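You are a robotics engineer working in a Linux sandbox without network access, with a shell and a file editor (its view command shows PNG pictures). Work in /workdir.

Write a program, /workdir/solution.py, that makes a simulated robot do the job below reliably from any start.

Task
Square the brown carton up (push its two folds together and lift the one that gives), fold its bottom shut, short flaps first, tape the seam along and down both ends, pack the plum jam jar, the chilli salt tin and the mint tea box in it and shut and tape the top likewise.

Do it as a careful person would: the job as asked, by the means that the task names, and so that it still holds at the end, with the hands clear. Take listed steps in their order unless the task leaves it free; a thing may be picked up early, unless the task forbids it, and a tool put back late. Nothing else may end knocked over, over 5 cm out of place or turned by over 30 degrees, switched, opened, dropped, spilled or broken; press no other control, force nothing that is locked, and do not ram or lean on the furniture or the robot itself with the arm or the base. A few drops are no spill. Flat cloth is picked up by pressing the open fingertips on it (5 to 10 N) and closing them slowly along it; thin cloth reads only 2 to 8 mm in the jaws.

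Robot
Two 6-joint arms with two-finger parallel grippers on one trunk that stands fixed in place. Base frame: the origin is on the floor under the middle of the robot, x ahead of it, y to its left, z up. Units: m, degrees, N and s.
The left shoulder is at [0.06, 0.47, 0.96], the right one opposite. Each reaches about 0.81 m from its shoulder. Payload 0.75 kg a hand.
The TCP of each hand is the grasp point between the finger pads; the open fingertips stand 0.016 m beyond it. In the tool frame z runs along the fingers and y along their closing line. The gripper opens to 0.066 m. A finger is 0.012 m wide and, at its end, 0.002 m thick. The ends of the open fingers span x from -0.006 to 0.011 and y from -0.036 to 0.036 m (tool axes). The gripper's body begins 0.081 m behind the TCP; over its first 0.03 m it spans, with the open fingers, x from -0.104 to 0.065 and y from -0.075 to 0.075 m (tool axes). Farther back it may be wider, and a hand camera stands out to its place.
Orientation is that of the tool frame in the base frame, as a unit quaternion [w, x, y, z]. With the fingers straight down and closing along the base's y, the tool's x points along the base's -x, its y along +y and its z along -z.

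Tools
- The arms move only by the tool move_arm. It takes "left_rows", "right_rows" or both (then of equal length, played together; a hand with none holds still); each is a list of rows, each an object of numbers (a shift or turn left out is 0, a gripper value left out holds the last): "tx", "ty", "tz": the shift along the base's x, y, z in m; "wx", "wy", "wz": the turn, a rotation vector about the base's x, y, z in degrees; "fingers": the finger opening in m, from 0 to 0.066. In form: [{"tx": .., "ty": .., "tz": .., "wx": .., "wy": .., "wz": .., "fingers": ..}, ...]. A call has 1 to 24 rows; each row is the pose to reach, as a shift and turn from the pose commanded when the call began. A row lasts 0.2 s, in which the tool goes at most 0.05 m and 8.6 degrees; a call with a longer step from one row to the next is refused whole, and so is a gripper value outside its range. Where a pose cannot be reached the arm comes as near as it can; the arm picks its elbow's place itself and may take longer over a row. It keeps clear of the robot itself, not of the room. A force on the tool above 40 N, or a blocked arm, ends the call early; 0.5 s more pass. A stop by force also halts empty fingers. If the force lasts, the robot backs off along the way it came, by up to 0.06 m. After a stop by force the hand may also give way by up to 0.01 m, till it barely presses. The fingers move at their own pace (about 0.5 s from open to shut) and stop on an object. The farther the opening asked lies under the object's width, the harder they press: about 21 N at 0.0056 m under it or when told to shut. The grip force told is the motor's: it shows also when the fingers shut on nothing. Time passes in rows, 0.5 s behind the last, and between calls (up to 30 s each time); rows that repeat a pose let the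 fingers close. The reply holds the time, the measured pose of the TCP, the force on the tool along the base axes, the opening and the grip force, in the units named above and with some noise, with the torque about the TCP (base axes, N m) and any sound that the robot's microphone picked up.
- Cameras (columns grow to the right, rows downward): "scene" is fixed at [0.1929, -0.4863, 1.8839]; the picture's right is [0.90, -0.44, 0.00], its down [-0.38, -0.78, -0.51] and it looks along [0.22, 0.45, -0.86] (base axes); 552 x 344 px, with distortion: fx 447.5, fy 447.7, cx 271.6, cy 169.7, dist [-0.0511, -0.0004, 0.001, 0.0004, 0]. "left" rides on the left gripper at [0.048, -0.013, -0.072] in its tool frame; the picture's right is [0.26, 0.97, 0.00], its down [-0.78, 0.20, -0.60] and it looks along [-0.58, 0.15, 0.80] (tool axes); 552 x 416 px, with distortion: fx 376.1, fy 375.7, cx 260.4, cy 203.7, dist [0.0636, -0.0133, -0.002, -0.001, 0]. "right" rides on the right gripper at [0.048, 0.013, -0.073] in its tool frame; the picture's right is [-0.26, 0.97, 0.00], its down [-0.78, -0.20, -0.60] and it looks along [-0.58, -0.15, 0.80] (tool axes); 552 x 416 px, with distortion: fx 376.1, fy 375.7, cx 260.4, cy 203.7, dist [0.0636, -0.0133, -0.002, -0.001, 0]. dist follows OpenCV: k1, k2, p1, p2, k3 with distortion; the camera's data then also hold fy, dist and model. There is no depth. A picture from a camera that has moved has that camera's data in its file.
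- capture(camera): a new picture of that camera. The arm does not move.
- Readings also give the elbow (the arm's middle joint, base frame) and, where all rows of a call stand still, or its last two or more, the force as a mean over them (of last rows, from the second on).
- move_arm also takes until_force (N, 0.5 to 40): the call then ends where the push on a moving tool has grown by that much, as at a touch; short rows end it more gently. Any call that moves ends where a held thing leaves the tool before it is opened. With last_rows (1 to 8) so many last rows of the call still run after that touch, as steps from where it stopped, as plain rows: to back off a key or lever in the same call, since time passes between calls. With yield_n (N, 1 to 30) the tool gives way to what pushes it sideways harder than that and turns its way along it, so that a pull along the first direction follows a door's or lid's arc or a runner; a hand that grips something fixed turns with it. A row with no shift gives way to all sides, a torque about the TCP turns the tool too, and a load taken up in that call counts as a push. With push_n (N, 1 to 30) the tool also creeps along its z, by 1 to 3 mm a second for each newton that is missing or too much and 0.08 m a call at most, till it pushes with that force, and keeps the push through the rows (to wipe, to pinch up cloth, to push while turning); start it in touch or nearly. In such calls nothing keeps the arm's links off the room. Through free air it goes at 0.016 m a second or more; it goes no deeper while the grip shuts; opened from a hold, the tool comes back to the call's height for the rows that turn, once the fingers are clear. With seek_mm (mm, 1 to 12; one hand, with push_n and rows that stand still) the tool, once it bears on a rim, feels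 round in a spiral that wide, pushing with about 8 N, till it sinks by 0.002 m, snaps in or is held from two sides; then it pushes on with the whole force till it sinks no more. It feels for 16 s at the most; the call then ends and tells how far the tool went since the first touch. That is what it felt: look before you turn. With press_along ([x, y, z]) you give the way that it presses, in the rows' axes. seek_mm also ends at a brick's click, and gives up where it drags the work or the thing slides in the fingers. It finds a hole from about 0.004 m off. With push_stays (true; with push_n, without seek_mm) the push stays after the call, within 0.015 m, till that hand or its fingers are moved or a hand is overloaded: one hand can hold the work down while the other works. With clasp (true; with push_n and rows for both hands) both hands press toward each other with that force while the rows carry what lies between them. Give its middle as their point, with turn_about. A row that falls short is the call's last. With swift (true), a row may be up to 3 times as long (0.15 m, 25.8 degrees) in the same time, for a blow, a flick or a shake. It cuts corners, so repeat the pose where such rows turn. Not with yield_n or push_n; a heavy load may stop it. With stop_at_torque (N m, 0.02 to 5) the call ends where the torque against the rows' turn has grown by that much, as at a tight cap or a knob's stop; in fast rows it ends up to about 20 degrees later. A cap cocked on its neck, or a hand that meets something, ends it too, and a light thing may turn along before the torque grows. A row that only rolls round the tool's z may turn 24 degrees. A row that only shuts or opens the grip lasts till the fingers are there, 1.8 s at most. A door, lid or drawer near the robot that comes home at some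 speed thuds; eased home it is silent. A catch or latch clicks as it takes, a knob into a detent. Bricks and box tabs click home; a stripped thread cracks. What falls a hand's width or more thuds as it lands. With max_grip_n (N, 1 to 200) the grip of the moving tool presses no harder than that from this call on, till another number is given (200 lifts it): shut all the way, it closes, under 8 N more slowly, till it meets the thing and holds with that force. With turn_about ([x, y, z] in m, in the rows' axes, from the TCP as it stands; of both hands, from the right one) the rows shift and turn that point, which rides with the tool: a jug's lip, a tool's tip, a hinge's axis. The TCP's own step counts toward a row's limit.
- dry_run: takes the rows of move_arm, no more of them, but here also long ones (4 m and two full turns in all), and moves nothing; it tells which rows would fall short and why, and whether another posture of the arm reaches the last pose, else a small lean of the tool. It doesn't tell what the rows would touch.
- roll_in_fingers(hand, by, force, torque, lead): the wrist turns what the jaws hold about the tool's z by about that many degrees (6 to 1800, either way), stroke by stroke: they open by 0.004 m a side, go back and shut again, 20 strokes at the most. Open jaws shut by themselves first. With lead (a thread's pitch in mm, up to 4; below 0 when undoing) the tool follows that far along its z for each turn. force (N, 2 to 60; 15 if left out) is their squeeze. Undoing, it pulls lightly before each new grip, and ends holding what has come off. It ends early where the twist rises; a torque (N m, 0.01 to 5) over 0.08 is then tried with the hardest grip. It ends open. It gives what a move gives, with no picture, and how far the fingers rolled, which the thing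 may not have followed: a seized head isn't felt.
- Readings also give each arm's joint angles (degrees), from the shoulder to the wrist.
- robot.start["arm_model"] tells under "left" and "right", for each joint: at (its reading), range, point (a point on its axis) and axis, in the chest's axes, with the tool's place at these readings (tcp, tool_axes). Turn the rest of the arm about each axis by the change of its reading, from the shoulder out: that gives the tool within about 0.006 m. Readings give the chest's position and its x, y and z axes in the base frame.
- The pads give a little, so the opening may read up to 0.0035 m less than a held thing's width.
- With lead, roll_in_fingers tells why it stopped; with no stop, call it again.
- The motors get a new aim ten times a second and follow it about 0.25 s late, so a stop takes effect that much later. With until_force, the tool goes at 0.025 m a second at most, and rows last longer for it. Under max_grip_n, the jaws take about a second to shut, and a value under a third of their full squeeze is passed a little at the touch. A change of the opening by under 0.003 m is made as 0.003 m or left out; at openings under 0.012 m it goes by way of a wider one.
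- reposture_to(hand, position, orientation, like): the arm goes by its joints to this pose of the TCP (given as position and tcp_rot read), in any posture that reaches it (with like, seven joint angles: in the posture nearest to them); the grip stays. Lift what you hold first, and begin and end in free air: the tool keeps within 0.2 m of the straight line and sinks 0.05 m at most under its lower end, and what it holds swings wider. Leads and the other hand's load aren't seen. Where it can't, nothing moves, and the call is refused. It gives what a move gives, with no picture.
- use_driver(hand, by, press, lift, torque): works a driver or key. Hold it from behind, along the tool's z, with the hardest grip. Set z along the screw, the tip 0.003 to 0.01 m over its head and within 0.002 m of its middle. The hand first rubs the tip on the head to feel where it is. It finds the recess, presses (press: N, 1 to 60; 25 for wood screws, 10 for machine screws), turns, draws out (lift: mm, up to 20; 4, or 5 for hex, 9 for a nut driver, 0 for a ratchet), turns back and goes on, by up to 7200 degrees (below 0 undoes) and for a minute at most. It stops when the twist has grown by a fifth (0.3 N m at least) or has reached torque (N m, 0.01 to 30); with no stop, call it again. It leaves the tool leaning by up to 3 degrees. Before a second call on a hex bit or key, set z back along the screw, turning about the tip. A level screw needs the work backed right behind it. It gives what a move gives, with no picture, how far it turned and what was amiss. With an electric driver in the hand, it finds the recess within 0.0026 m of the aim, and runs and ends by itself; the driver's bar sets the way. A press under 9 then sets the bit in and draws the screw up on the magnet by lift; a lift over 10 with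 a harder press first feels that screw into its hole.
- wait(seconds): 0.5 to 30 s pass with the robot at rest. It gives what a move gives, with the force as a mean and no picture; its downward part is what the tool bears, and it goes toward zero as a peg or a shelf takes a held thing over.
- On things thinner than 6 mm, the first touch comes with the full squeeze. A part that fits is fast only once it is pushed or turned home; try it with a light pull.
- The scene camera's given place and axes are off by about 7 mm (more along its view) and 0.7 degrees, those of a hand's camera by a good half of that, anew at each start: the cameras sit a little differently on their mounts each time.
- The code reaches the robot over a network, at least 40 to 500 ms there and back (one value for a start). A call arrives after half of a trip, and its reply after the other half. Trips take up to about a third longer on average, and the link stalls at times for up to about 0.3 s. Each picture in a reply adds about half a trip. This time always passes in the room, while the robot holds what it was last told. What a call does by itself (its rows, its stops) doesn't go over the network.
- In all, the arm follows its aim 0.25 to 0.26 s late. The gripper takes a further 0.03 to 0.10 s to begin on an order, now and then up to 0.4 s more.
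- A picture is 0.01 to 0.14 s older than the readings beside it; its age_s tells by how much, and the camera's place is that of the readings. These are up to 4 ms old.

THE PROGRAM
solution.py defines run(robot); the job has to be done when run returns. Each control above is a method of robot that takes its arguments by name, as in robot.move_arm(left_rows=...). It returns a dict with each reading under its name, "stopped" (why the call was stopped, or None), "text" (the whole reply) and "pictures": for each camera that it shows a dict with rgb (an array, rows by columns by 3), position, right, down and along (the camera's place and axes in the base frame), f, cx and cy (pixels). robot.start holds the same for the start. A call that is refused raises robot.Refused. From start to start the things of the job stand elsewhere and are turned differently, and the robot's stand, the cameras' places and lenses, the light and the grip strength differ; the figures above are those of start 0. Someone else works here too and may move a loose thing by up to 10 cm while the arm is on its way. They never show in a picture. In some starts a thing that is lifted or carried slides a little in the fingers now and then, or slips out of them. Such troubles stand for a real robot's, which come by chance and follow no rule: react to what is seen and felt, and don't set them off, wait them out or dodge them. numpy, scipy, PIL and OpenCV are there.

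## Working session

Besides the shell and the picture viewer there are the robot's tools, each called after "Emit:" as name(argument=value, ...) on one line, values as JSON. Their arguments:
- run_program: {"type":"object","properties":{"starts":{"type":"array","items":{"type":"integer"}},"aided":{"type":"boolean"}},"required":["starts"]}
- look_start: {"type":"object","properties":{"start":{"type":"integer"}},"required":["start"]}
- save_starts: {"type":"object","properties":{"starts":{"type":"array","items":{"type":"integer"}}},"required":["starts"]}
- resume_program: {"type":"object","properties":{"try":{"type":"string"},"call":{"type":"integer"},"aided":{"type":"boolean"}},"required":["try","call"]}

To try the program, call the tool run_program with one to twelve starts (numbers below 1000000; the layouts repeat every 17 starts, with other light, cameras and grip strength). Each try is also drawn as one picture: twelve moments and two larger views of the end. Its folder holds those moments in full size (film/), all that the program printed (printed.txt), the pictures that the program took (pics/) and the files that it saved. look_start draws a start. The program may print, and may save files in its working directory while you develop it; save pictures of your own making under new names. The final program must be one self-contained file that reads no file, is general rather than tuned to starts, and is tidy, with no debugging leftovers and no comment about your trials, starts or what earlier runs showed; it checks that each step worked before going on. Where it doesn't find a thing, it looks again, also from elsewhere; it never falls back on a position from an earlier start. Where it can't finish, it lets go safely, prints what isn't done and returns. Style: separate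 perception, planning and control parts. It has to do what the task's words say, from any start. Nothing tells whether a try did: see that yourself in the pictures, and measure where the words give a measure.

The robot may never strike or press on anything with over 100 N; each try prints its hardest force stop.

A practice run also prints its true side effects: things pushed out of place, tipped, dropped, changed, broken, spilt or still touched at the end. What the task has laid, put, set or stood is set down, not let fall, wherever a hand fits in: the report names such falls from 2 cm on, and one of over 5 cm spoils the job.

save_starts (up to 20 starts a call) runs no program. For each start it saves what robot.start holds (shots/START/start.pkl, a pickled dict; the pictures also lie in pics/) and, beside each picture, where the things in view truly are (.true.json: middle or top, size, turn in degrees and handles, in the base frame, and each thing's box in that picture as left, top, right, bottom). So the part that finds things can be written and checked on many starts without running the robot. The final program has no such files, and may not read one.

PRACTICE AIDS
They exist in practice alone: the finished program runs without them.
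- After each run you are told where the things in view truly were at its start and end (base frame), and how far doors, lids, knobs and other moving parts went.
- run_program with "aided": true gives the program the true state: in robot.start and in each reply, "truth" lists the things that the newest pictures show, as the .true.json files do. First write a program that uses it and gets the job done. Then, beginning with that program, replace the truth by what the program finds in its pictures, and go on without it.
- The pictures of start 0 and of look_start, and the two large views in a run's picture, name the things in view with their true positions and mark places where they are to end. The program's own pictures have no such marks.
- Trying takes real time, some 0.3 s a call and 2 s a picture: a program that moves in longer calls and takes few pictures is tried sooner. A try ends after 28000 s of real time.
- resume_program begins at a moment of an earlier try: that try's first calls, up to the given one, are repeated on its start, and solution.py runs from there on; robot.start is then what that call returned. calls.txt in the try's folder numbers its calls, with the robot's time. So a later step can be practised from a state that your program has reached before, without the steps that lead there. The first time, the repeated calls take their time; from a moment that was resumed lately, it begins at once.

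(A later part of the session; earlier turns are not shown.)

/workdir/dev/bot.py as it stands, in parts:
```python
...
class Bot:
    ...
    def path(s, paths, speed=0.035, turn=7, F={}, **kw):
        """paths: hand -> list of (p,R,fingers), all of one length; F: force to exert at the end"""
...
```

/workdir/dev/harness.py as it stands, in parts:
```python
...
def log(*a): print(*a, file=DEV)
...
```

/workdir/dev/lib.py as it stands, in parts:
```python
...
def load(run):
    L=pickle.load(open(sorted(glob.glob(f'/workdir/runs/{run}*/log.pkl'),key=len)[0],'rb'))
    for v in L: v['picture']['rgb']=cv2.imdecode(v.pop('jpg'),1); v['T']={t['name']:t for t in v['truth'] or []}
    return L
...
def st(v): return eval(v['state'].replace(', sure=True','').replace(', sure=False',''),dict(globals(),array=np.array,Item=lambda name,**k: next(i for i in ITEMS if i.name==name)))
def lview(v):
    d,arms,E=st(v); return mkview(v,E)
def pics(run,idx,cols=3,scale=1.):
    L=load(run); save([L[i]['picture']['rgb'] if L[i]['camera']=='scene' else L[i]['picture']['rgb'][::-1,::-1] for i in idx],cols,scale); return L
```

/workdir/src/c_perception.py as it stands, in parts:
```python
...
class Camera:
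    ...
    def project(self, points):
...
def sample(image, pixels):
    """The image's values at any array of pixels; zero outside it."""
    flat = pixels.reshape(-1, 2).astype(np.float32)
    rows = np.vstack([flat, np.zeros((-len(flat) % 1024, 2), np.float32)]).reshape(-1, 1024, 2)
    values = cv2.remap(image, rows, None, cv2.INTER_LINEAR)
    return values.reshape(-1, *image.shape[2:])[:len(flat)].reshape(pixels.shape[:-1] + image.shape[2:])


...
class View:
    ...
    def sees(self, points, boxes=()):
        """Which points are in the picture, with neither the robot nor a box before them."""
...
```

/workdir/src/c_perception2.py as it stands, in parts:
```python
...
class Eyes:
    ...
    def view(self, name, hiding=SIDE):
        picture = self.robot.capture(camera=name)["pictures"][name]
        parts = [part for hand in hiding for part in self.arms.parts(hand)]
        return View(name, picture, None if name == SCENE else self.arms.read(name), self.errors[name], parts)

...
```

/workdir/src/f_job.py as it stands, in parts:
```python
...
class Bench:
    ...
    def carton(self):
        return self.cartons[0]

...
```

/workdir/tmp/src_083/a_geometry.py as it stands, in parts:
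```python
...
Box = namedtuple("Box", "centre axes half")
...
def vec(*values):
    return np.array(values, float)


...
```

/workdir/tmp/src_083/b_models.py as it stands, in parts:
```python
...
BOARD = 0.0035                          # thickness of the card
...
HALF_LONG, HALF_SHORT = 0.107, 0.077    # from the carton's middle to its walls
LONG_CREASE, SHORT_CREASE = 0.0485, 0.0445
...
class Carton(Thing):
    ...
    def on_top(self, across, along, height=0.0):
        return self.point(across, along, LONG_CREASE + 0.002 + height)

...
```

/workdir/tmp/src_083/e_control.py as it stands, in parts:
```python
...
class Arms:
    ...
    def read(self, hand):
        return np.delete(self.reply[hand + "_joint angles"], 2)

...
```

```bash
cd /workdir; sed -n 398,432p runs/083_start5/dev.txt | cut -c1-170; echo; grep -n "close_top" runs/083_start13/dev.txt | head -3; awk '/close_top\/close\/take_gun pic/{f=1} f{print} /TROUBLE/{if(f)exit}' runs/083_start13/dev.txt | grep -v "settle n1\|^>.*see_roller" | cut -c1-165
```

```text
  = carton pics 129.. shares [0.71] cpu 0.5 found [388 10 790] -47.6 upr -3 [90 90 90 90] true [390 11 790] -48.0 upr -2 [90 90 90 86] 
> 420 t=654 close_top/close/take_gun pic 131
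   421 approach travel n21 L lack[-0 1 -1] F[4 -2 -1] w50  | [390 11 790] -48.0 upr -3 [90 90 90 86] 
   422 approach travel n2 L lack[-0 2 -2] F[3 -0 -1] w50   
  = tape gun pics 131.. shares [0.92] cpu 0.3 found [563 414 769] 7.2 true [568 413 769] 7.0 
> 424 t=662 close_top/close/take_gun/grip_handle pic 133
   425 grip_handle move n3 L lack[2 -1 1] F[0 -1 1] w50   
   426 grip_handle settle n1 L lack[2 0 1] F[-2 -0 1] w50   
   427 grip_handle settle n1 L lack[-1 1 0] F[-2 1 2] w50   
   428 grip_handle move n4 L lack[-0 4 0] F[0 0 0] w50   
   429 grip_handle settle n1 L lack[-1 0 -2] F[2 -1 -1] w50   
   430 grip_handle settle n1 L lack[1 -1 2] F[-1 1 1] w50   
   431 grip_handle settle n1 L lack[-1 0 -1] F[3 0 -1] w50   
   432 grip_handle grip n1 L lack[-1 1 -2] F[2 0 0] w22   
   433 take_gun shift n17 L lack[-1 -1 -1] F[1 0 -6] w22   
   434 take_gun grip n1 L lack[-2 -1 -3] F[0 -1 -5] w22   
> 434 t=677 close_top/close/aim_roller pic 133
   435 aim_roller travel n21 L lack[2 1 3] w21.7 roller [-66 167 86] TRUE [-25 140 69] lean -22 tilt 93 t6 -0.01 push[0 0 0]  
   436 aim_roller travel n10 L lack[4 3 3] w21.7 roller [-59 -78 47] TRUE [-2 -77 43] lean -0 tilt 100 t6 -0.06 push[0 0 0]  
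   437 aim_roller roll n3 L lack[1 1 2] w21.7 roller [-58 -70 22] TRUE [1 -70 19] lean 0 tilt 100 t6 -0.05 push[0 0 0]  
   438 aim_roller roll n3 L lack[3 1 -3] w21.7 roller [-57 -69 14] TRUE [-1 -67 11] lean -0 tilt 100 t6 -0.16 push[0 0 -6] | [390 11 790] -48.0 upr -3 [90 90 90 88] !rip
   439 aim_roller roll n1 L lack[5 3 -0] w21.7 roller [-58 -68 12] TRUE [-3 -67 11] lean 0 tilt 100 t6 -0.06 push[0 0 -6]  !rip
> 439 t=688 close_top/close/aim_roller/see_roller pic 133
  = find_roller [6 0 0] 0.60
  = find_seam 1.1 1.5 1.51
   441 aim_roller roll n2 L lack[1 2 0] w21.7 roller [-65 -61 11] TRUE [-9 -61 11] lean 1 tilt 100 t6 -0.11 push[0 0 -6]  
> 441 t=690 close_top/close/aim_roller/see_roller pic 134
  = find_roller [7 -1 0] 0.54
  = find_seam 2.5 0.0 1.49
   443 aim_roller roll n3 L lack[6 2 -0] w21.8 roller [-51 -60 12] TRUE [-6 -60 11] lean 1 tilt 97 t6 -0.11 push[0 0 -6]  
> 443 t=691 close_top/close/aim_roller/see_roller pic 135
  = find_roller [1 8 0] 0.59
  = find_seam 2.8 -1.0 1.52
TROUBLE aim_roller the roller is not to be seen by the seam
> 444 t=691 let_go pic 136

324:> 346 t=521 close_top pic 114
325:> 346 t=521 close_top/close pic 114
326:> 346 t=521 close_top/close/see_shut pic 114
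> 386 t=578 close_top/close/take_gun pic 122
   387 approach travel n21 L lack[-0 -0 -2] F[4 -1 -0] w50   
   388 approach travel n2 L lack[0 2 -1] F[3 -1 -1] w50   
  = tape gun pics 122.. shares [0.77] cpu 0.3 found [564 413 769] 6.7 true [566 415 769] 7.0 
> 390 t=584 close_top/close/take_gun/grip_handle pic 124
   391 grip_handle move n3 L lack[-3 1 4] F[1 1 2] w50   
   393 grip_handle move n4 L lack[2 -2 -0] F[-1 -0 -0] w50   
   396 grip_handle grip n1 L lack[-1 1 -1] F[-2 -1 2] w22   
   397 take_gun shift n17 L lack[2 -0 -1] F[-1 0 -7] w22   
   398 take_gun grip n1 L lack[2 1 -1] F[0 -0 -7] w22   
> 398 t=598 close_top/close/aim_roller pic 124
   399 aim_roller travel n21 L lack[1 -1 2] w21.8 roller [-54 208 87] TRUE [-96 218 96] lean -36 tilt 71 t6 0.07 push[0 0 0]  
   400 aim_roller travel n12 L lack[2 1 -0] w21.8 roller [-58 -76 50] TRUE [-60 -76 49] lean -0 tilt 90 t6 -0.10 push[0 0 0]  
   401 aim_roller roll n3 L lack[0 -0 -1] w21.8 roller [-57 -68 25] TRUE [-57 -68 24] lean -0 tilt 90 t6 -0.03 push[0 0 0]  
   402 aim_roller roll n3 L lack[3 0 0] w21.8 roller [-59 -69 11] TRUE [-61 -69 11] lean 0 tilt 90 t6 -0.13 push[0 0 -6]  
   403 aim_roller roll n1 L lack[3 1 0] w21.5 roller [-58 -66 11] TRUE [-60 -63 12] lean -1 tilt 90 t6 -0.04 push[0 0 -6]  
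  = find_roller [1 6 0] 0.92
  = find_seam 0.1 0.0 1.14
> 404 t=609 close_top/close/tape_near_end pic 125
   405 tape_near_end roll n2 L lack[-0 -2 2] w21.5 roller [-65 -67 28] TRUE [-63 -68 28] lean -0 tilt 90 t6 -0.05 push[0 0 0] | [379 16 790] -45.0 upr -3 [90 90 90 8
   406 tape_near_end roll n7 L lack[-1 -2 -3] w21.5 roller [0 -137 -37] TRUE [5 -137 -37] lean -0 tilt 90 t6 -0.10 push[0 0 0]  
> 406 t=612 close_top/close/tape_near_end/lay pic 125
   407 lay roll n2 L lack[-0 0 3] w21.5 roller [-1 -132 -53] TRUE [-3 -131 -53] lean -1 tilt 90 t6 -0.07 push[0 0 0]  
   408 lay roll n3 L lack[-6 -3 3] w22.1 roller [3 -109 -52] TRUE [2 -121 -56] lean 2 tilt 90 t6 0.79 push[-0 8 0]  !rip
   409 lay roll n7 L lack[-8 -4 7] w22.4 roller [2 -105 -14] TRUE [1 -121 -17] lean 3 tilt 90 t6 0.75 push[-0 8 0]  !snap, rip
   410 tape_near_end roll n2 L lack[-8 -4 3] w22.4 roller [2 -106 -2] TRUE [2 -122 -6] lean 3 tilt 90 t6 0.14 push[0 3 1]  
   411 tape_near_end roll n5 L lack[-2 -2 0] w21.8 roller [0 -118 25] TRUE [0 -121 22] lean 0 tilt 90 t6 -0.02 push[0 0 0]  
> 411 t=619 close_top/close/tape_near_end/lay pic 125
   412 lay roll n3 L lack[0 1 3] w21.8 roller [-1 -97 23] TRUE [-1 -100 19] lean 1 tilt 90 t6 -0.08 push[0 0 0]  
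   413 lay roll n4 L lack[0 0 -3] w21.8 roller [1 -99 14] TRUE [-1 -99 10] lean 1 tilt 90 t6 -0.13 push[0 0 -9] | [379 16 790] -45.0 upr -3 [90 90 90 90] !rip
   414 lay roll n5 L lack[5 3 -1] w21.8 roller [-1 -75 13] TRUE [-4 -74 11] lean 0 tilt 90 t6 -0.12 push[0 0 -9]  !rip
> 414 t=623 close_top/close/tape_seam pic 125
   415 tape_seam shift n6 R lack[4 -1 4] w0.0 roller [-1 -75 12] TRUE [-4 -75 12] lean 0 tilt 90 t6 -0.11 push[0 0 -9]  
   416 tape_seam move n6 R lack[-3 -0 -2] w0.0 roller [-0 -74 12] TRUE [-4 -75 12] lean 0 tilt 90 t6 -0.11 push[0 0 -9]  
  = find_roller [-2 4 0] 0.93
  = find_seam 1.5 -0.5 2.14
   418 tape_seam move n1 R lack[-0 -2 3] w0.0 roller [-6 -74 12] TRUE [-3 -76 11] lean 1 tilt 90 t6 -0.12 push[0 0 -9]  
> 418 t=628 close_top/close/tape_seam/lay pic 126
   419 lay roll n1 L lack[4 2 0] w21.8 roller [-2 -72 11] TRUE [1 -72 11] lean 0 tilt 90 t6 -0.15 push[0 0 -9]  
   420 lay roll n18 L lack[3 3 -0] w21.8 roller [1 -5 12] TRUE [4 -5 11] lean 10 tilt 90 t6 0.02 push[0 0 -9]  !rip, rip
> 420 t=633 close_top/close/tape_seam/lay pic 126
   421 lay roll n1 L lack[3 3 -0] w21.8 roller [1 -4 12] TRUE [4 -5 11] lean 10 tilt 90 t6 0.02 push[0 0 -9]  
   422 lay roll n21 L lack[2 4 -0] w21.8 roller [1 72 12] TRUE [1 71 11] lean 23 tilt 90 t6 0.30 push[0 0 -9]  !rip, rip, rip
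   423 lay roll n6 L lack[3 4 1] w21.8 roller [0 83 11] TRUE [1 79 11] lean 29 tilt 90 t6 0.43 push[0 0 -9]  !rip
   424 tape_seam move n4 R lack[1 -2 -1] w0.0 roller [-0 84 11] TRUE [1 79 11] lean 29 tilt 90 t6 0.43 push[0 0 -9]  
   425 tape_seam move n6 R lack[0 -2 2] w0.0 roller [0 84 11] TRUE [1 79 11] lean 29 tilt 90 t6 0.38 push[0 0 -9]  
> 425 t=643 close_top/close/tape_far_end pic 126
   426 tape_far_end roll n7 L lack[3 4 4] w21.8 roller [-1 97 8] TRUE [-0 90 10] lean 37 tilt 90 t6 0.59 push[0 0 -10]  
   427 tape_far_end roll n6 L lack[1 -0 5] w21.8 roller [-2 112 7] TRUE [-1 104 11] lean 44 tilt 90 t6 0.03 push[0 0 -5]  !rip
   428 tape_far_end roll n14 L lack[2 -2 2] w21.8 roller [-3 128 -11] TRUE [-1 125 -12] lean 58 tilt 90 t6 -0.23 push[0 0 -1]  
   429 tape_far_end roll n3 L lack[3 2 2] w22.1 roller [-2 115 -8] TRUE [1 121 -17] lean 57 tilt 90 t6 -0.74 push[0 -8 0]  !rip
> 429 t=652 close_top/close/tape_far_end/lay pic 126
   430 lay roll n2 L lack[3 3 -1] w22.1 roller [-1 114 -12] TRUE [4 120 -23] lean 58 tilt 90 t6 -0.54 push[0 -8 0]  !rip
   431 lay roll n6 L lack[3 3 -2] w22.1 roller [-0 115 -45] TRUE [3 122 -56] lean 57 tilt 90 t6 -0.53 push[0 -8 0]  !rip, snap, rip
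   432 tape_far_end roll n9 L lack[0 0 4] w22.1 roller [-1 113 -49] TRUE [3 122 -58] lean 45 tilt 90 t6 -0.50 push[-0 -4 -0]  
   433 tape_far_end roll n5 L lack[-0 -0 3] w22.1 roller [-1 113 -49] TRUE [4 122 -57] lean 38 tilt 90 t6 -0.39 push[0 -4 -0]  !snap
   434 tape_far_end roll n4 L lack[1 0 5] w22.1 roller [-2 148 -45] TRUE [4 160 -52] lean 31 tilt 90 t6 -0.21 push[0 0 0]  
   435 tape_far_end roll n6 L lack[0 -3 5] w22.1 roller [-4 166 35] TRUE [1 177 30] lean 26 tilt 90 t6 -0.16 push[0 0 0]  
   436 close shift n6 R lack[0 -2 0] w0.0 roller [-3 165 36] TRUE [1 177 30] lean 26 tilt 90 t6 -0.15 push[0 0 0]  
   437 close shift n2 R lack[0 -2 1] w0.0 roller [-3 166 37] TRUE [1 177 31] lean 26 tilt 90 t6 -0.21 push[0 0 0]  
> 437 t=664 close_top/close/put_gun pic 126
   438 put_gun travel n21 L lack[-1 -1 0] F[4 -1 -4] w22   
   439 put_gun travel n2 L lack[-2 -1 1] F[4 -2 -5] w22   
   440 put_gun move n2 L lack[-1 -1 -1] F[1 -0 -3] w22   
   441 put_gun move n8 L lack[-4 4 -3] F[-0 -1 0] w22   
   442 put_gun move n9 L lack[-2 3 -2] F[0 -1 2] w22   
   443 put_gun move n1 L lack[-1 3 -0] F[1 0 4] w22   
> 443 t=677 close_top/close/put_gun/release_handle pic 126
   444 release_handle grip n1 L lack[-1 3 -1] F[0 -1 -0] w50   
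   445 release_handle shift n5 L lack[2 1 1] F[-1 0 -1] w50   
   446 put_gun move n2 L lack[1 1 2] F[-0 0 -2] w50   
  = tape gun pics 126.. shares [0.76] cpu 0.3 found [684 374 769] 16.7 true [685 376 769] 17.0 
> 448 t=681 close_top/close/lacking_tape pic 128
   449 lacking_tape travel n21 L lack[2 2 0] F[-4 1 0] w66 R lack[0 -0 -0] F[2 3 -1] w66  | [378 16 790] -44.4 upr -3 [90 90 90 90] 
> 449 t=686 close_top/close/lacking_tape/see_shut pic 128
  = carton pics 128.. shares [0.7, 0.35] cpu 1.4 found [376 17 790] -45.6 upr -2 [90 90 90 90] true [378 16 790] -44.4 upr -3 [90 90 90 90] 
  = find_bare {'near end': 0, 'far end': 0, 'near half': 1, 'far half': 0}
TROUBLE close tape is lacking at the near half
```

```bash
cd /workdir; cat > tmp/t7.py <<'EOF'
exec(open('/workdir/dev/lib.py').read())
L=pics('083_start13',[132,133,161,162],2,1.)
print([(i,L[i]['camera'],L[i]['where'][-20:]) for i in range(155,165)])
EOF
python tmp/t7.py; grep -c snap runs/07[678]*/dev.txt runs/083*/dev.txt | tr '\n' ' '; echo; grep -h "snap" runs/07[678]*/dev.txt runs/083*/dev.txt | awk '{print $2, $NF=="!snap"?"":"", $0 ~ /push\[-?0 (8|10) /?"NEAR":""}' | sort | uniq -c; grep -l "push\[-\?0 8 0\].*snap" runs/07[678]*/dev.txt runs/083*/dev.txt
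```

```text
[(155, 'left', '/shut_top/fold_outer'), (156, 'scene', 'e_top/close/take_gun'), (157, 'left', 'e_top/close/take_gun'), (158, 'right', 'im_roller/see_roller'), (159, 'right', 'im_roller/see_roller'), (160, 'right', 'im_roller/see_roller'), (161, 'scene', 'let_go/put_gun'), (162, 'left', 'let_go/put_gun'), (163, 'scene', 'e_top/close/see_shut'), (164, 'left', 'e_top/close/see_shut')]
runs/076_start15/dev.txt:0 runs/076_start4/dev.txt:0 runs/076_start7/dev.txt:0 runs/076_start9/dev.txt:4 runs/077_start0/dev.txt:1 runs/077_start1/dev.txt:3 runs/077_start15/dev.txt:0 runs/077_start2/dev.txt:4 runs/077_start4/dev.txt:1 runs/077_start7/dev.txt:4 runs/078_start15/dev.txt:4 runs/078_start3/dev.txt:4 runs/078_start4/dev.txt:4 runs/078_start5/dev.txt:0 runs/078_start6/dev.txt:4 runs/078_start8/dev.txt:0 runs/083_start10/dev.txt:4 runs/083_start11/dev.txt:0 runs/083_start12/dev.txt:0 runs/083_start13/dev.txt:11 runs/083_start14/dev.txt:0 runs/083_start16/dev.txt:0 runs/083_start5/dev.txt:5 runs/083_start8/dev.txt:4 
     17 lay  
     12 lay  NEAR
      1 put_gun  
     27 tape_far_end  
runs/076_start9/dev.txt
runs/077_start1/dev.txt
runs/077_start2/dev.txt
runs/077_start7/dev.txt
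runs/078_start15/dev.txt
runs/078_start3/dev.txt
runs/078_start4/dev.txt
runs/078_start6/dev.txt
runs/083_start10/dev.txt
runs/083_start13/dev.txt
```

View /workdir/tmp/m.png

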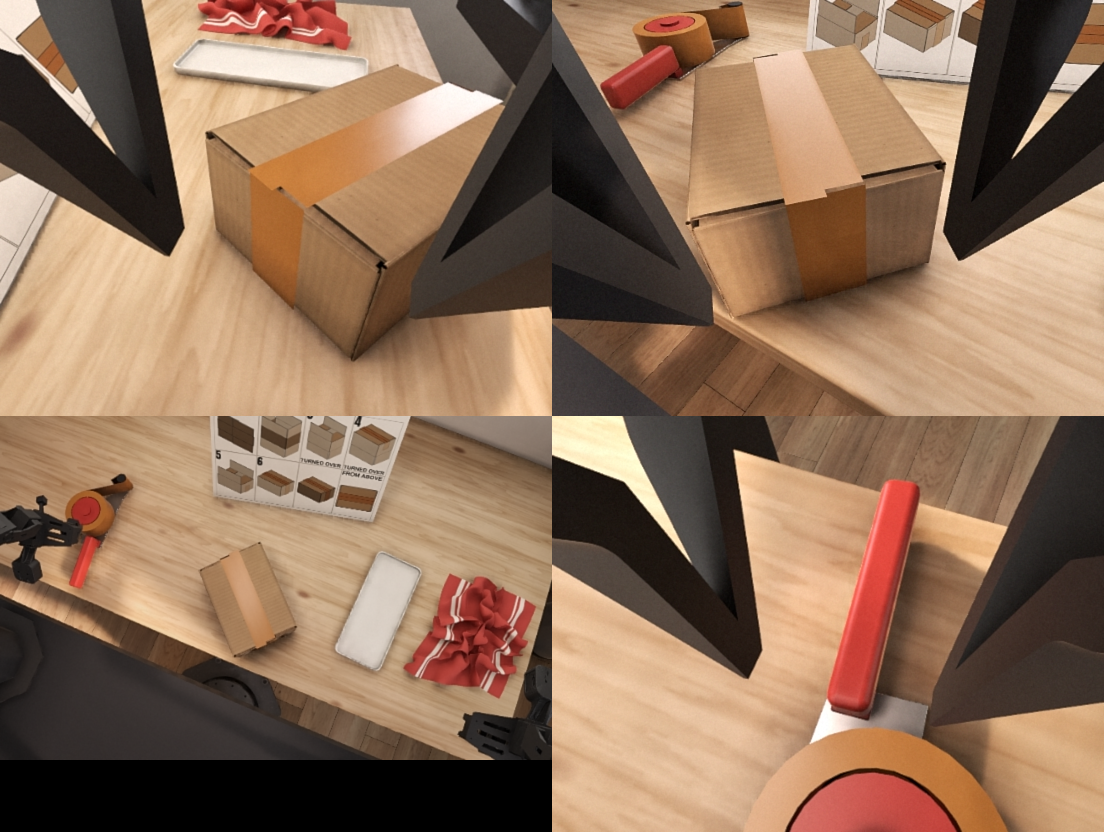

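```bash
cd /workdir; grep -H "snap" runs/077_start[127]/dev.txt runs/078_start{3,4,6,15}/dev.txt runs/083_start{5,8,10}/dev.txt | sed 's/runs.//; s/.dev.txt://; s/L lack[^w]*//' | grep " lay " | cut -c1-150; ls runs/083_start13; cat runs/083_start13/calls.txt | sed -n 407,412p | cut -c1-300
```

```text
077_start1   505 lay roll n7 w23.1 roller [4 -100 -12] TRUE [3 -122 -16] lean 4 tilt 92 t6 0.57 push[0 8 0]  !snap, rip
077_start2   485 lay roll n7 w22.4 roller [3 -104 -11] TRUE [-0 -119 -13] lean 3 tilt 92 t6 0.68 push[0 8 0]  !snap, rip, rip
077_start2   507 lay roll n6 w22.2 roller [-1 113 -43] TRUE [2 120 -56] lean 57 tilt 90 t6 -0.54 push[-0 -8 0]  !rip, snap, rip
077_start7   425 lay roll n7 w23.1 roller [4 -99 -14] TRUE [-1 -122 -19] lean 4 tilt 92 t6 0.69 push[0 8 0]  !snap, rip, rip
077_start7   447 lay roll n6 w23.1 roller [-2 109 -38] TRUE [4 121 -51] lean 55 tilt 90 t6 -0.60 push[-0 -8 0]  !rip, snap, rip
078_start3   437 lay roll n7 w22.4 roller [2 -104 -13] TRUE [5 -121 -16] lean 3 tilt 93 t6 0.76 push[-0 8 0]  !snap, rip, rip
078_start3   459 lay roll n6 w22.4 roller [-1 112 -42] TRUE [3 121 -54] lean 57 tilt 92 t6 -0.55 push[0 -8 0]  !rip, rip, snap, rip
078_start4   432 lay roll n7 w22.4 roller [4 -106 -12] TRUE [3 -123 -15] lean 3 tilt 93 t6 0.70 push[0 8 0]  !snap, rip, rip
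078_start4   454 lay roll n6 w22.1 roller [-0 116 -47] TRUE [3 120 -53] lean 58 tilt 90 t6 -0.52 push[-0 -8 0]  !rip, rip, snap, rip
078_start6   436 lay roll n7 w23.3 roller [3 -98 -12] TRUE [5 -120 -16] lean 4 tilt 92 t6 0.71 push[-0 8 0]  !snap, rip
078_start6   461 lay roll n6 w23.2 roller [7 105 -36] TRUE [13 119 -53] lean 55 tilt 92 t6 -0.70 push[0 -10 0]  !rip, snap, rip
078_start15   438 lay roll n7 w23.3 roller [4 -100 -12] TRUE [3 -121 -17] lean 4 tilt 89 t6 0.64 push[0 8 0]  !snap, rip
078_start15   463 lay roll n6 w23.8 roller [8 105 -36] TRUE [4 122 -57] lean 54 tilt 91 t6 -0.69 push[-0 -10 0]  !rip, snap, rip
083_start5   506 lay roll n7 w22.9 roller [1 -101 -10] TRUE [-3 -122 -14] lean 4 tilt 88 t6 0.79 push[-0 9 0]  !snap, rip, rip
083_start5   534 lay roll n6 w23.3 roller [6 103 -38] TRUE [2 120 -54] lean 55 tilt 92 t6 -0.68 push[-0 -10 0] | [397 -4 790] -53.0 upr -3 [90 90 90 8
083_start8   633 lay roll n7 w22.9 roller [1 -99 -10] TRUE [-0 -121 -14] lean 3 tilt 91 t6 0.65 push[0 9 0]  !snap, rip
083_start8   655 lay roll n6 w23.1 roller [-1 114 -46] TRUE [10 119 -65] lean 55 tilt 92 t6 -0.64 push[-0 -9 0]  !rip, snap, rip
083_start10   550 lay roll n7 w22.6 roller [3 -103 -11] TRUE [6 -120 -14] lean 3 tilt 93 t6 0.59 push[-0 8 0]  !snap, rip
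083_start10   572 lay roll n6 w22.3 roller [0 113 -44] TRUE [6 120 -55] lean 57 tilt 90 t6 -0.52 push[0 -8 0]  !rip, snap, rip
calls.txt
dev.txt
film
film.png
log.pkl
pics
printed.txt
solution.py
states.pkl
407 613.1 s move_arm
408 614.3 s move_arm
409 616.3 s move_arm
410 617.3 s move_arm
411 618.9 s move_arm
412 620.0 s move_arm
```

```bash
cd /workdir; cat > tmp/t9.py <<'EOF'
exec(open('/workdir/dev/lib.py').read())
import re
out=[]
for d in sorted(glob.glob('runs/07[4-8]*')+glob.glob('runs/083*')):
    run=d.split('/')[-1]
    if not os.path.exists(d+'/log.pkl') or 'find_bare' not in open(d+'/dev.txt').read(): continue
    L=pickle.load(open(d+'/log.pkl','rb'))
    B=[eval(l.split('find_bare')[1]) for l in open(d+'/dev.txt') if '= find_bare' in l]
    idx=[i for i in range(len(L)-2) if [x['camera'] for x in L[i:i+3]]==['scene','left','right'] and 'Carton' in L[i]['state'] and L[i]['where'].split('/')[-1] in('lacking_tape','check_tape','inspect','see_tape') ]
    print(run,len(B),idx,[sum(b.values()) for b in B], {L[i]['where'].split('/')[-1] for i in range(len(L))} if len(idx)!=len(B) else '')
    for i,b in zip(idx,B): out.append(dict(run=run,i=i,b=b,pics=[{k:L[j][k] for k in ('camera','picture','jpg','reply','state')} for j in range(i,i+3)]))
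pickle.dump(out,open('tmp/bare.pkl','wb'))
EOF
python tmp/t9.py | cut -c1-330
```

```text
075_start9 1 [71] [0] 
076_start9 2 [71, 125] [0, 0] 
077_start1 2 [90, 144] [0, 0] 
077_start2 2 [86, 142] [0, 0] 
077_start4 1 [90] [0] 
077_start7 2 [77, 133] [0, 0] 
078_start15 2 [81, 141] [0, 0] 
078_start3 2 [77, 141] [0, 0] 
078_start4 1 [75] [0] 
078_start6 2 [75, 137] [0, 0] 
083_start10 2 [76, 171] [0, 0] 
083_start13 3 [71, 131, 148] [0, 1, 3] 
083_start5 2 [77, 152] [0, 0] 
083_start8 2 [121, 195] [0, 0] 
```

```bash
cd /workdir; cat > tmp/t10.py <<'EOF'
exec(open('/workdir/dev/lib.py').read())
R=pickle.load(open('tmp/bare.pkl','rb'))
wall, depths = HALF_LONG + BOARD / 2, (0.018, 0.03, 0.042)
spots=[(-wall,-d) for d in depths]+[(a,0) for a in np.arange(-.09,.1,.02)]+[(wall,-d) for d in depths]
def feats(view,carton,spot,off=0):
    body = Box(carton.centre, carton.axes, vec(HALF_SHORT, HALF_LONG, LONG_CREASE))
    ac=(0.008, 0.014, 0.036, 0.042) if not off else (0.036,0.042,0.060,0.066)
    points = np.array([carton.on_top(side * across, *spot) for side in (-1, 1) for across in ac])
    if not view.sees(points,[body]).all(): return None
    c = sample(view.log, view.camera.project(points)).reshape(2, 2, 2, 3).mean(2)
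    return c[:,0]-c[:,1]
old=lambda ch: (np.linalg.norm(np.diff(ch), axis=1) + 0.2 * np.abs(ch.mean(1))).min()
out=[]
for r in R:
    for p in r['pics']: p['picture']['rgb']=cv2.imdecode(p['jpg'],1)
    V=[lview(p) for p in r['pics']]; c=st(r['pics'][0])[0]['cartons'][0]
    F=[[[feats(v,c,s,off) for v in V] for s in spots] for off in (0,1)]
    out.append((r['run'],r['i'],F))
    print(r['run'],r['i'],' '.join('%3.0f'%(1000*max([old(f) for f in x if f is not None]+[0])) for x in F[0]),'| bare max %3.0f'%(1000*max(max([old(f) for f in x if f is not None]+[0]) for x in F[1])))
    if r['run']=='083_start13' and r['i']>100:
        for k in range(0,8): print('     ',k,[None if f is None else f.round(2).tolist() for f in F[0][k]] if max([old(f) for f in F[0][k] if f is not None]+[0])<.06 else '')
pickle.dump(out,open('tmp/bare2.pkl','wb'))
EOF
python tmp/t10.py | sed 's/00000[0-9]*//g; s/9999[0-9]*/9/g' | cut -c1-260
```

```text
075_start9 71 520 496 495  72  73 108 506 363 203 176 189 229 322 387 359 196 | bare max  22
076_start9 71 516 511 498 488 479 480 377 236 153 173 198 330 393 361 352 353 | bare max  16
076_start9 125 493 488 478  78  73  78 145 126 140 153 224 351 381 412 429 372 | bare max  25
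077_start1 90 556 555 539  95  90 113 139 142 437 333 132 126 193 401 384 368 | bare max  15
077_start1 144 501 507 517 104  98  85  80 100 126 232 330 369 404 423 402 416 | bare max  12
077_start2 86 414 402 399  82  83  92  98 174 211 184 207 244 374 381 362 371 | bare max  10
077_start2 142 303 355 382  75  83  96 125 150 172 279 359 376 409 418 416 390 | bare max  11
077_start4 90 530 543 538  77  72  51  68  82 472 431 224 182 182 345 353 338 | bare max  21
077_start7 77 559 545 550 144 128 109  93  79 431 328 126 140 162 280 298 313 | bare max  20
077_start7 133 500 499 498 147 127 110  92  80  84 117 144 249 342 352 340 352 | bare max  18
078_start15 81 300 287 272  94  88  77  66 217 257 362 423 470 456 274 296 301 | bare max  11
078_start15 141 290 268 248 108  88  78  76 312 373 413 433 460 467 406 380 360 | bare max  12
078_start3 77 517 490 499  64  72  84 111 137 167 200 212 264 358 281 256 278 | bare max  15
078_start3 141 430 409 433  68  79 116 119 128 133 140 228 333 384 392 389 378 | bare max  19
078_start4 75 546 524 522  84  64  60  72  80 373 178 158 173 251 328 317 320 | bare max  24
078_start6 75 510 488 487  89  80  69 107  94 134 118 140 279 345 321 334 356 | bare max  19
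078_start6 137 429 445 451  98  77 151 123 117 118 131 282 337 380 396 402 367 | bare max  24
083_start10 76 431 362 348  56  56  79  84  85 121 136 282 395 424 394 362 352 | bare max  24
083_start10 171 340 314 333  47 156 136 111 106 122 154 263 363 405 402 382 383 | bare max  19
083_start13 71 513 522 516  53  92 106 132 343 176 211 200 256 340 330 329 339 | bare max  22
083_start13 131 437 431 417  39  80 110 132 177 174 210 228 303 365 374 355 359 | bare max  22
      0 
      1 
      2 
      3 [None, None, [[0.119, 0.109, 0.119], [0.109, 0.1, 0.14]]]
      4 
      5 
      6 
      7 
083_start13 148   0   0   0  68  92 253 130 172 170 183 287 378 437 373 373 363 | bare max  20
      0 [None, None, None]
      1 [None, None, None]
      2 [None, None, None]
      3 
      4 
      5 
      6 
      7 
083_start5 77 373 376 310  91 140 206 209 231 286 314 395 408 436 370 386 377 | bare max  21
083_start5 152 310 265 269 112 147 243 262 343 395 410 422 435 436 433 410 388 | bare max  20
083_start8 121 358 311 310  57  55 209 230 229 223 205 203 339 395 362 341 341 | bare max  16
083_start8 195 287 295 288  55 138 162 202 231 239 243 301 380 394 403 395 368 | bare max  15
```

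```bash
cd /workdir; awk '/TROUBLE close tape/{f=1} f{print}' runs/083_start13/dev.txt | grep -E "^>|=|TROUBLE|!" | grep -v "see_roller\|/lay pic\|rip" | cut -c1-200 | head -32; grep -n -A32 "^> 70[0-9]" runs/083_start13/dev.txt | cut -c1-170 | head -60
```

```text
TROUBLE close tape is lacking at the near half
> 455 t=686 let_go pic 134
> 455 t=686 let_go/note_losses pic 134
> 460 t=696 close_top pic 134
> 460 t=696 close_top/close pic 134
> 460 t=696 close_top/close/see_shut pic 134
  = carton pics 134.. shares [0.64, 0.65] cpu 1.2 found [376 16 790] -45.4 upr -3 [90 90 52 43] true None 
> 463 t=696 close_top/close/centre_carton pic 137
> 463 t=696 close_top/close/shut_top pic 137
> 471 t=713 close_top/close/shut_top/fold_outer pic 137
> 480 t=724 close_top/close/shut_top/fold_outer/press_bar pic 137
  = carton pics 137.. shares [0.52, 0.52] cpu 1.1 found [371 20 790] -44.8 upr -3 [90 90 90 90] true [386 5 790] -45.0 upr -3 [90 90 90 90] BAD
> 483 t=724 close_top/close/take_gun pic 139
  = tape gun pics 139.. shares [0.74] cpu 0.3 found [684 374 769] 16.7 true [685 376 769] 17.0 
> 491 t=741 close_top/close/aim_roller pic 141
  = find_roller [-1 6 0] 0.92
  = find_seam 21.3 -4.0 1.04
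> 497 t=751 close_top/close/tape_near_end pic 142
> 507 t=766 close_top/close/tape_seam pic 142
  = find_roller [10 -6 0] 0.89
  = find_seam 18.3 4.5 0.28
   518 lay roll n21 L lack[3 5 0] w21.8 roller [1 72 11] TRUE [-14 70 12] lean 24 tilt 87 t6 0.29 push[0 0 -9]  !snap
> 525 t=804 close_top/close/tape_far_end pic 143
   535 lay roll n4 L lack[1 -2 6] w23.1 roller [-10 122 -22] TRUE [-39 137 -38] lean 54 tilt 86 t6 -0.26 push[0 0 -3]  !snap
> 546 t=840 close_top/close/put_gun pic 143
> 554 t=855 close_top/close/put_gun/release_handle pic 143
  = tape gun pics 143.. shares [0.77] cpu 0.2 found [689 376 769] 16.9 true [690 377 769] 17.0 
> 559 t=858 close_top/close/lacking_tape pic 145
> 560 t=864 close_top/close/lacking_tape/see_shut pic 145
  = carton pics 145.. shares [0.63, 0.4] cpu 1.3 found [386 5 790] -44.7 upr -2 [90 90 90 90] true [386 5 790] -45.0 upr -3 [90 90 90 90] 
  = find_bare {'near end': 3, 'far end': 0, 'near half': 0, 'far half': 0}
TROUBLE close tape is lacking at the near end
750:> 705 t=1081 close_top/close/put_gun pic 172
751-   706 put_gun travel n21 L lack[-2 2 0] F[4 -2 -3] w22   
752-   707 put_gun travel n7 L lack[0 0 0] F[0 0 1] w0   !stopped in row 7 (left hand): the held thing left the tool; the commanded pose is now the measured one
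753-TROUBLE put_gun a move was cut short: stopped in row 7 (left hand): the held thing left the tool; the commanded pose is now the measured one
754:> 707 t=1088 let_go pic 172
755:> 707 t=1088 let_go/note_losses pic 172
756-   708 let_go shift n5 L lack[2 0 1] F[0 0 -2] w0 R lack[5 3 7] F[-1 0 -1] w0   
757-   709 let_go shift n1 L lack[2 1 0] F[-0 1 -2] w0   
758-   710 let_go shift n4 R lack[5 3 9] F[0 1 -2] w0   
759-> 712 t=1096 let_go/recover_gun pic 172
760-  = tape gun pics 172.. shares [0.93] cpu 3.3 found [630 368 769] 30.1 true [631 370 769] 30.0 
761-   714 approach travel n7 L lack[-2 -2 -2] F[1 0 2] w66  | [403 -15 790] -45.0 upr -3 [90 90 90 90] 
762-  = tape gun pics 173.. shares [0.57, 0.57] cpu 11.3 found [526 489 769] 52.6 true [631 370 769] 30.0 BAD
763-   717 recover_gun travel n15 L lack[0 -1 2] F[-2 2 0] w46  | [403 -15 790] -44.8 upr -3 [90 90 90 90] 
764-> 717 t=1116 let_go/recover_gun/grip_handle pic 175
765-   718 grip_handle move n2 L lack[-1 -0 1] F[1 0 0] w46   
766-   719 grip_handle move n4 L lack[-0 0 2] F[0 -1 1] w46   
767-   720 grip_handle settle n1 L lack[1 -1 1] F[2 -1 -2] w46   
768-   721 grip_handle grip n1 L lack[1 -0 0] F[2 -2 -1] w28   
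769-   722 recover_gun shift n20 L lack[2 0 1] F[-1 1 -6] w22  | [403 -15 790] -45.0 upr -3 [90 90 90 90] 
770-   723 recover_gun travel n21 L lack[3 6 1] F[-5 -0 -5] w22  | [403 -15 790] -45.0 upr -3 [90 ? ? ?] 
771-   724 recover_gun travel n9 L lack[-1 -1 1] F[-7 1 -7] w22   
772-   725 recover_gun move n21 L lack[-3 -3 -5] F[3 -0 4] w49  | [403 -15 790] -45.0 upr -3 [90 ? 90 ?] 
773-   726 recover_gun move n17 L lack[0 0 0] F[-2 -1 3] w58   !stopped in row 6 (left hand): the force on the tool passed its limit at 52 N (the readings are from after 
774-TROUBLE recover_gun a move was cut short: stopped in row 6 (left hand): the force on the tool passed its limit at 52 N (the readings are from after the stop); the com
775-> 726 t=1140 let_go pic 175
776-> 726 t=1140 let_go/note_losses pic 175
777-   727 let_go follow n1 L lack[0 -1 1] F[-2 1 0] w66   
778-   728 let_go shift n5 L lack[-1 -2 -3] F[0 -0 -2] w66 R lack[-1 1 3] F[-2 -1 -3] w0   
779-   729 let_go shift n1 L lack[-1 -2 -4] F[1 -1 -2] w66   
780-> 731 t=1145 let_go/recover_gun pic 175
781-   733 locate step_aside n1 L lack[-0 0 -2] F[-0 0 -2] w66   
782-   734 locate travel n7 L lack[0 -1 3] F[0 1 1] w66  | [403 -15 790] -45.0 upr -3 [90 ? ? ?] 
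783-   737 locate travel n8 L lack[-3 0 -1] F[2 0 1] w66   
784-   740 locate travel n10 L lack[3 0 2] F[-3 -1 0] w66   
785-   743 locate travel n6 L lack[-2 -0 1] F[3 -1 1] w66  | [403 -15 790] -45.0 upr -3 [90 90 90 90] 
786-  = tape gun pics 175.. shares [0.12, 0.12, 0.19, 0.19, 0.21, 0.21, 0.12, 0.12, 0.23, 0.23] NOT FOUND
787-TROUBLE recover_gun the tape gun is not to be seen
```

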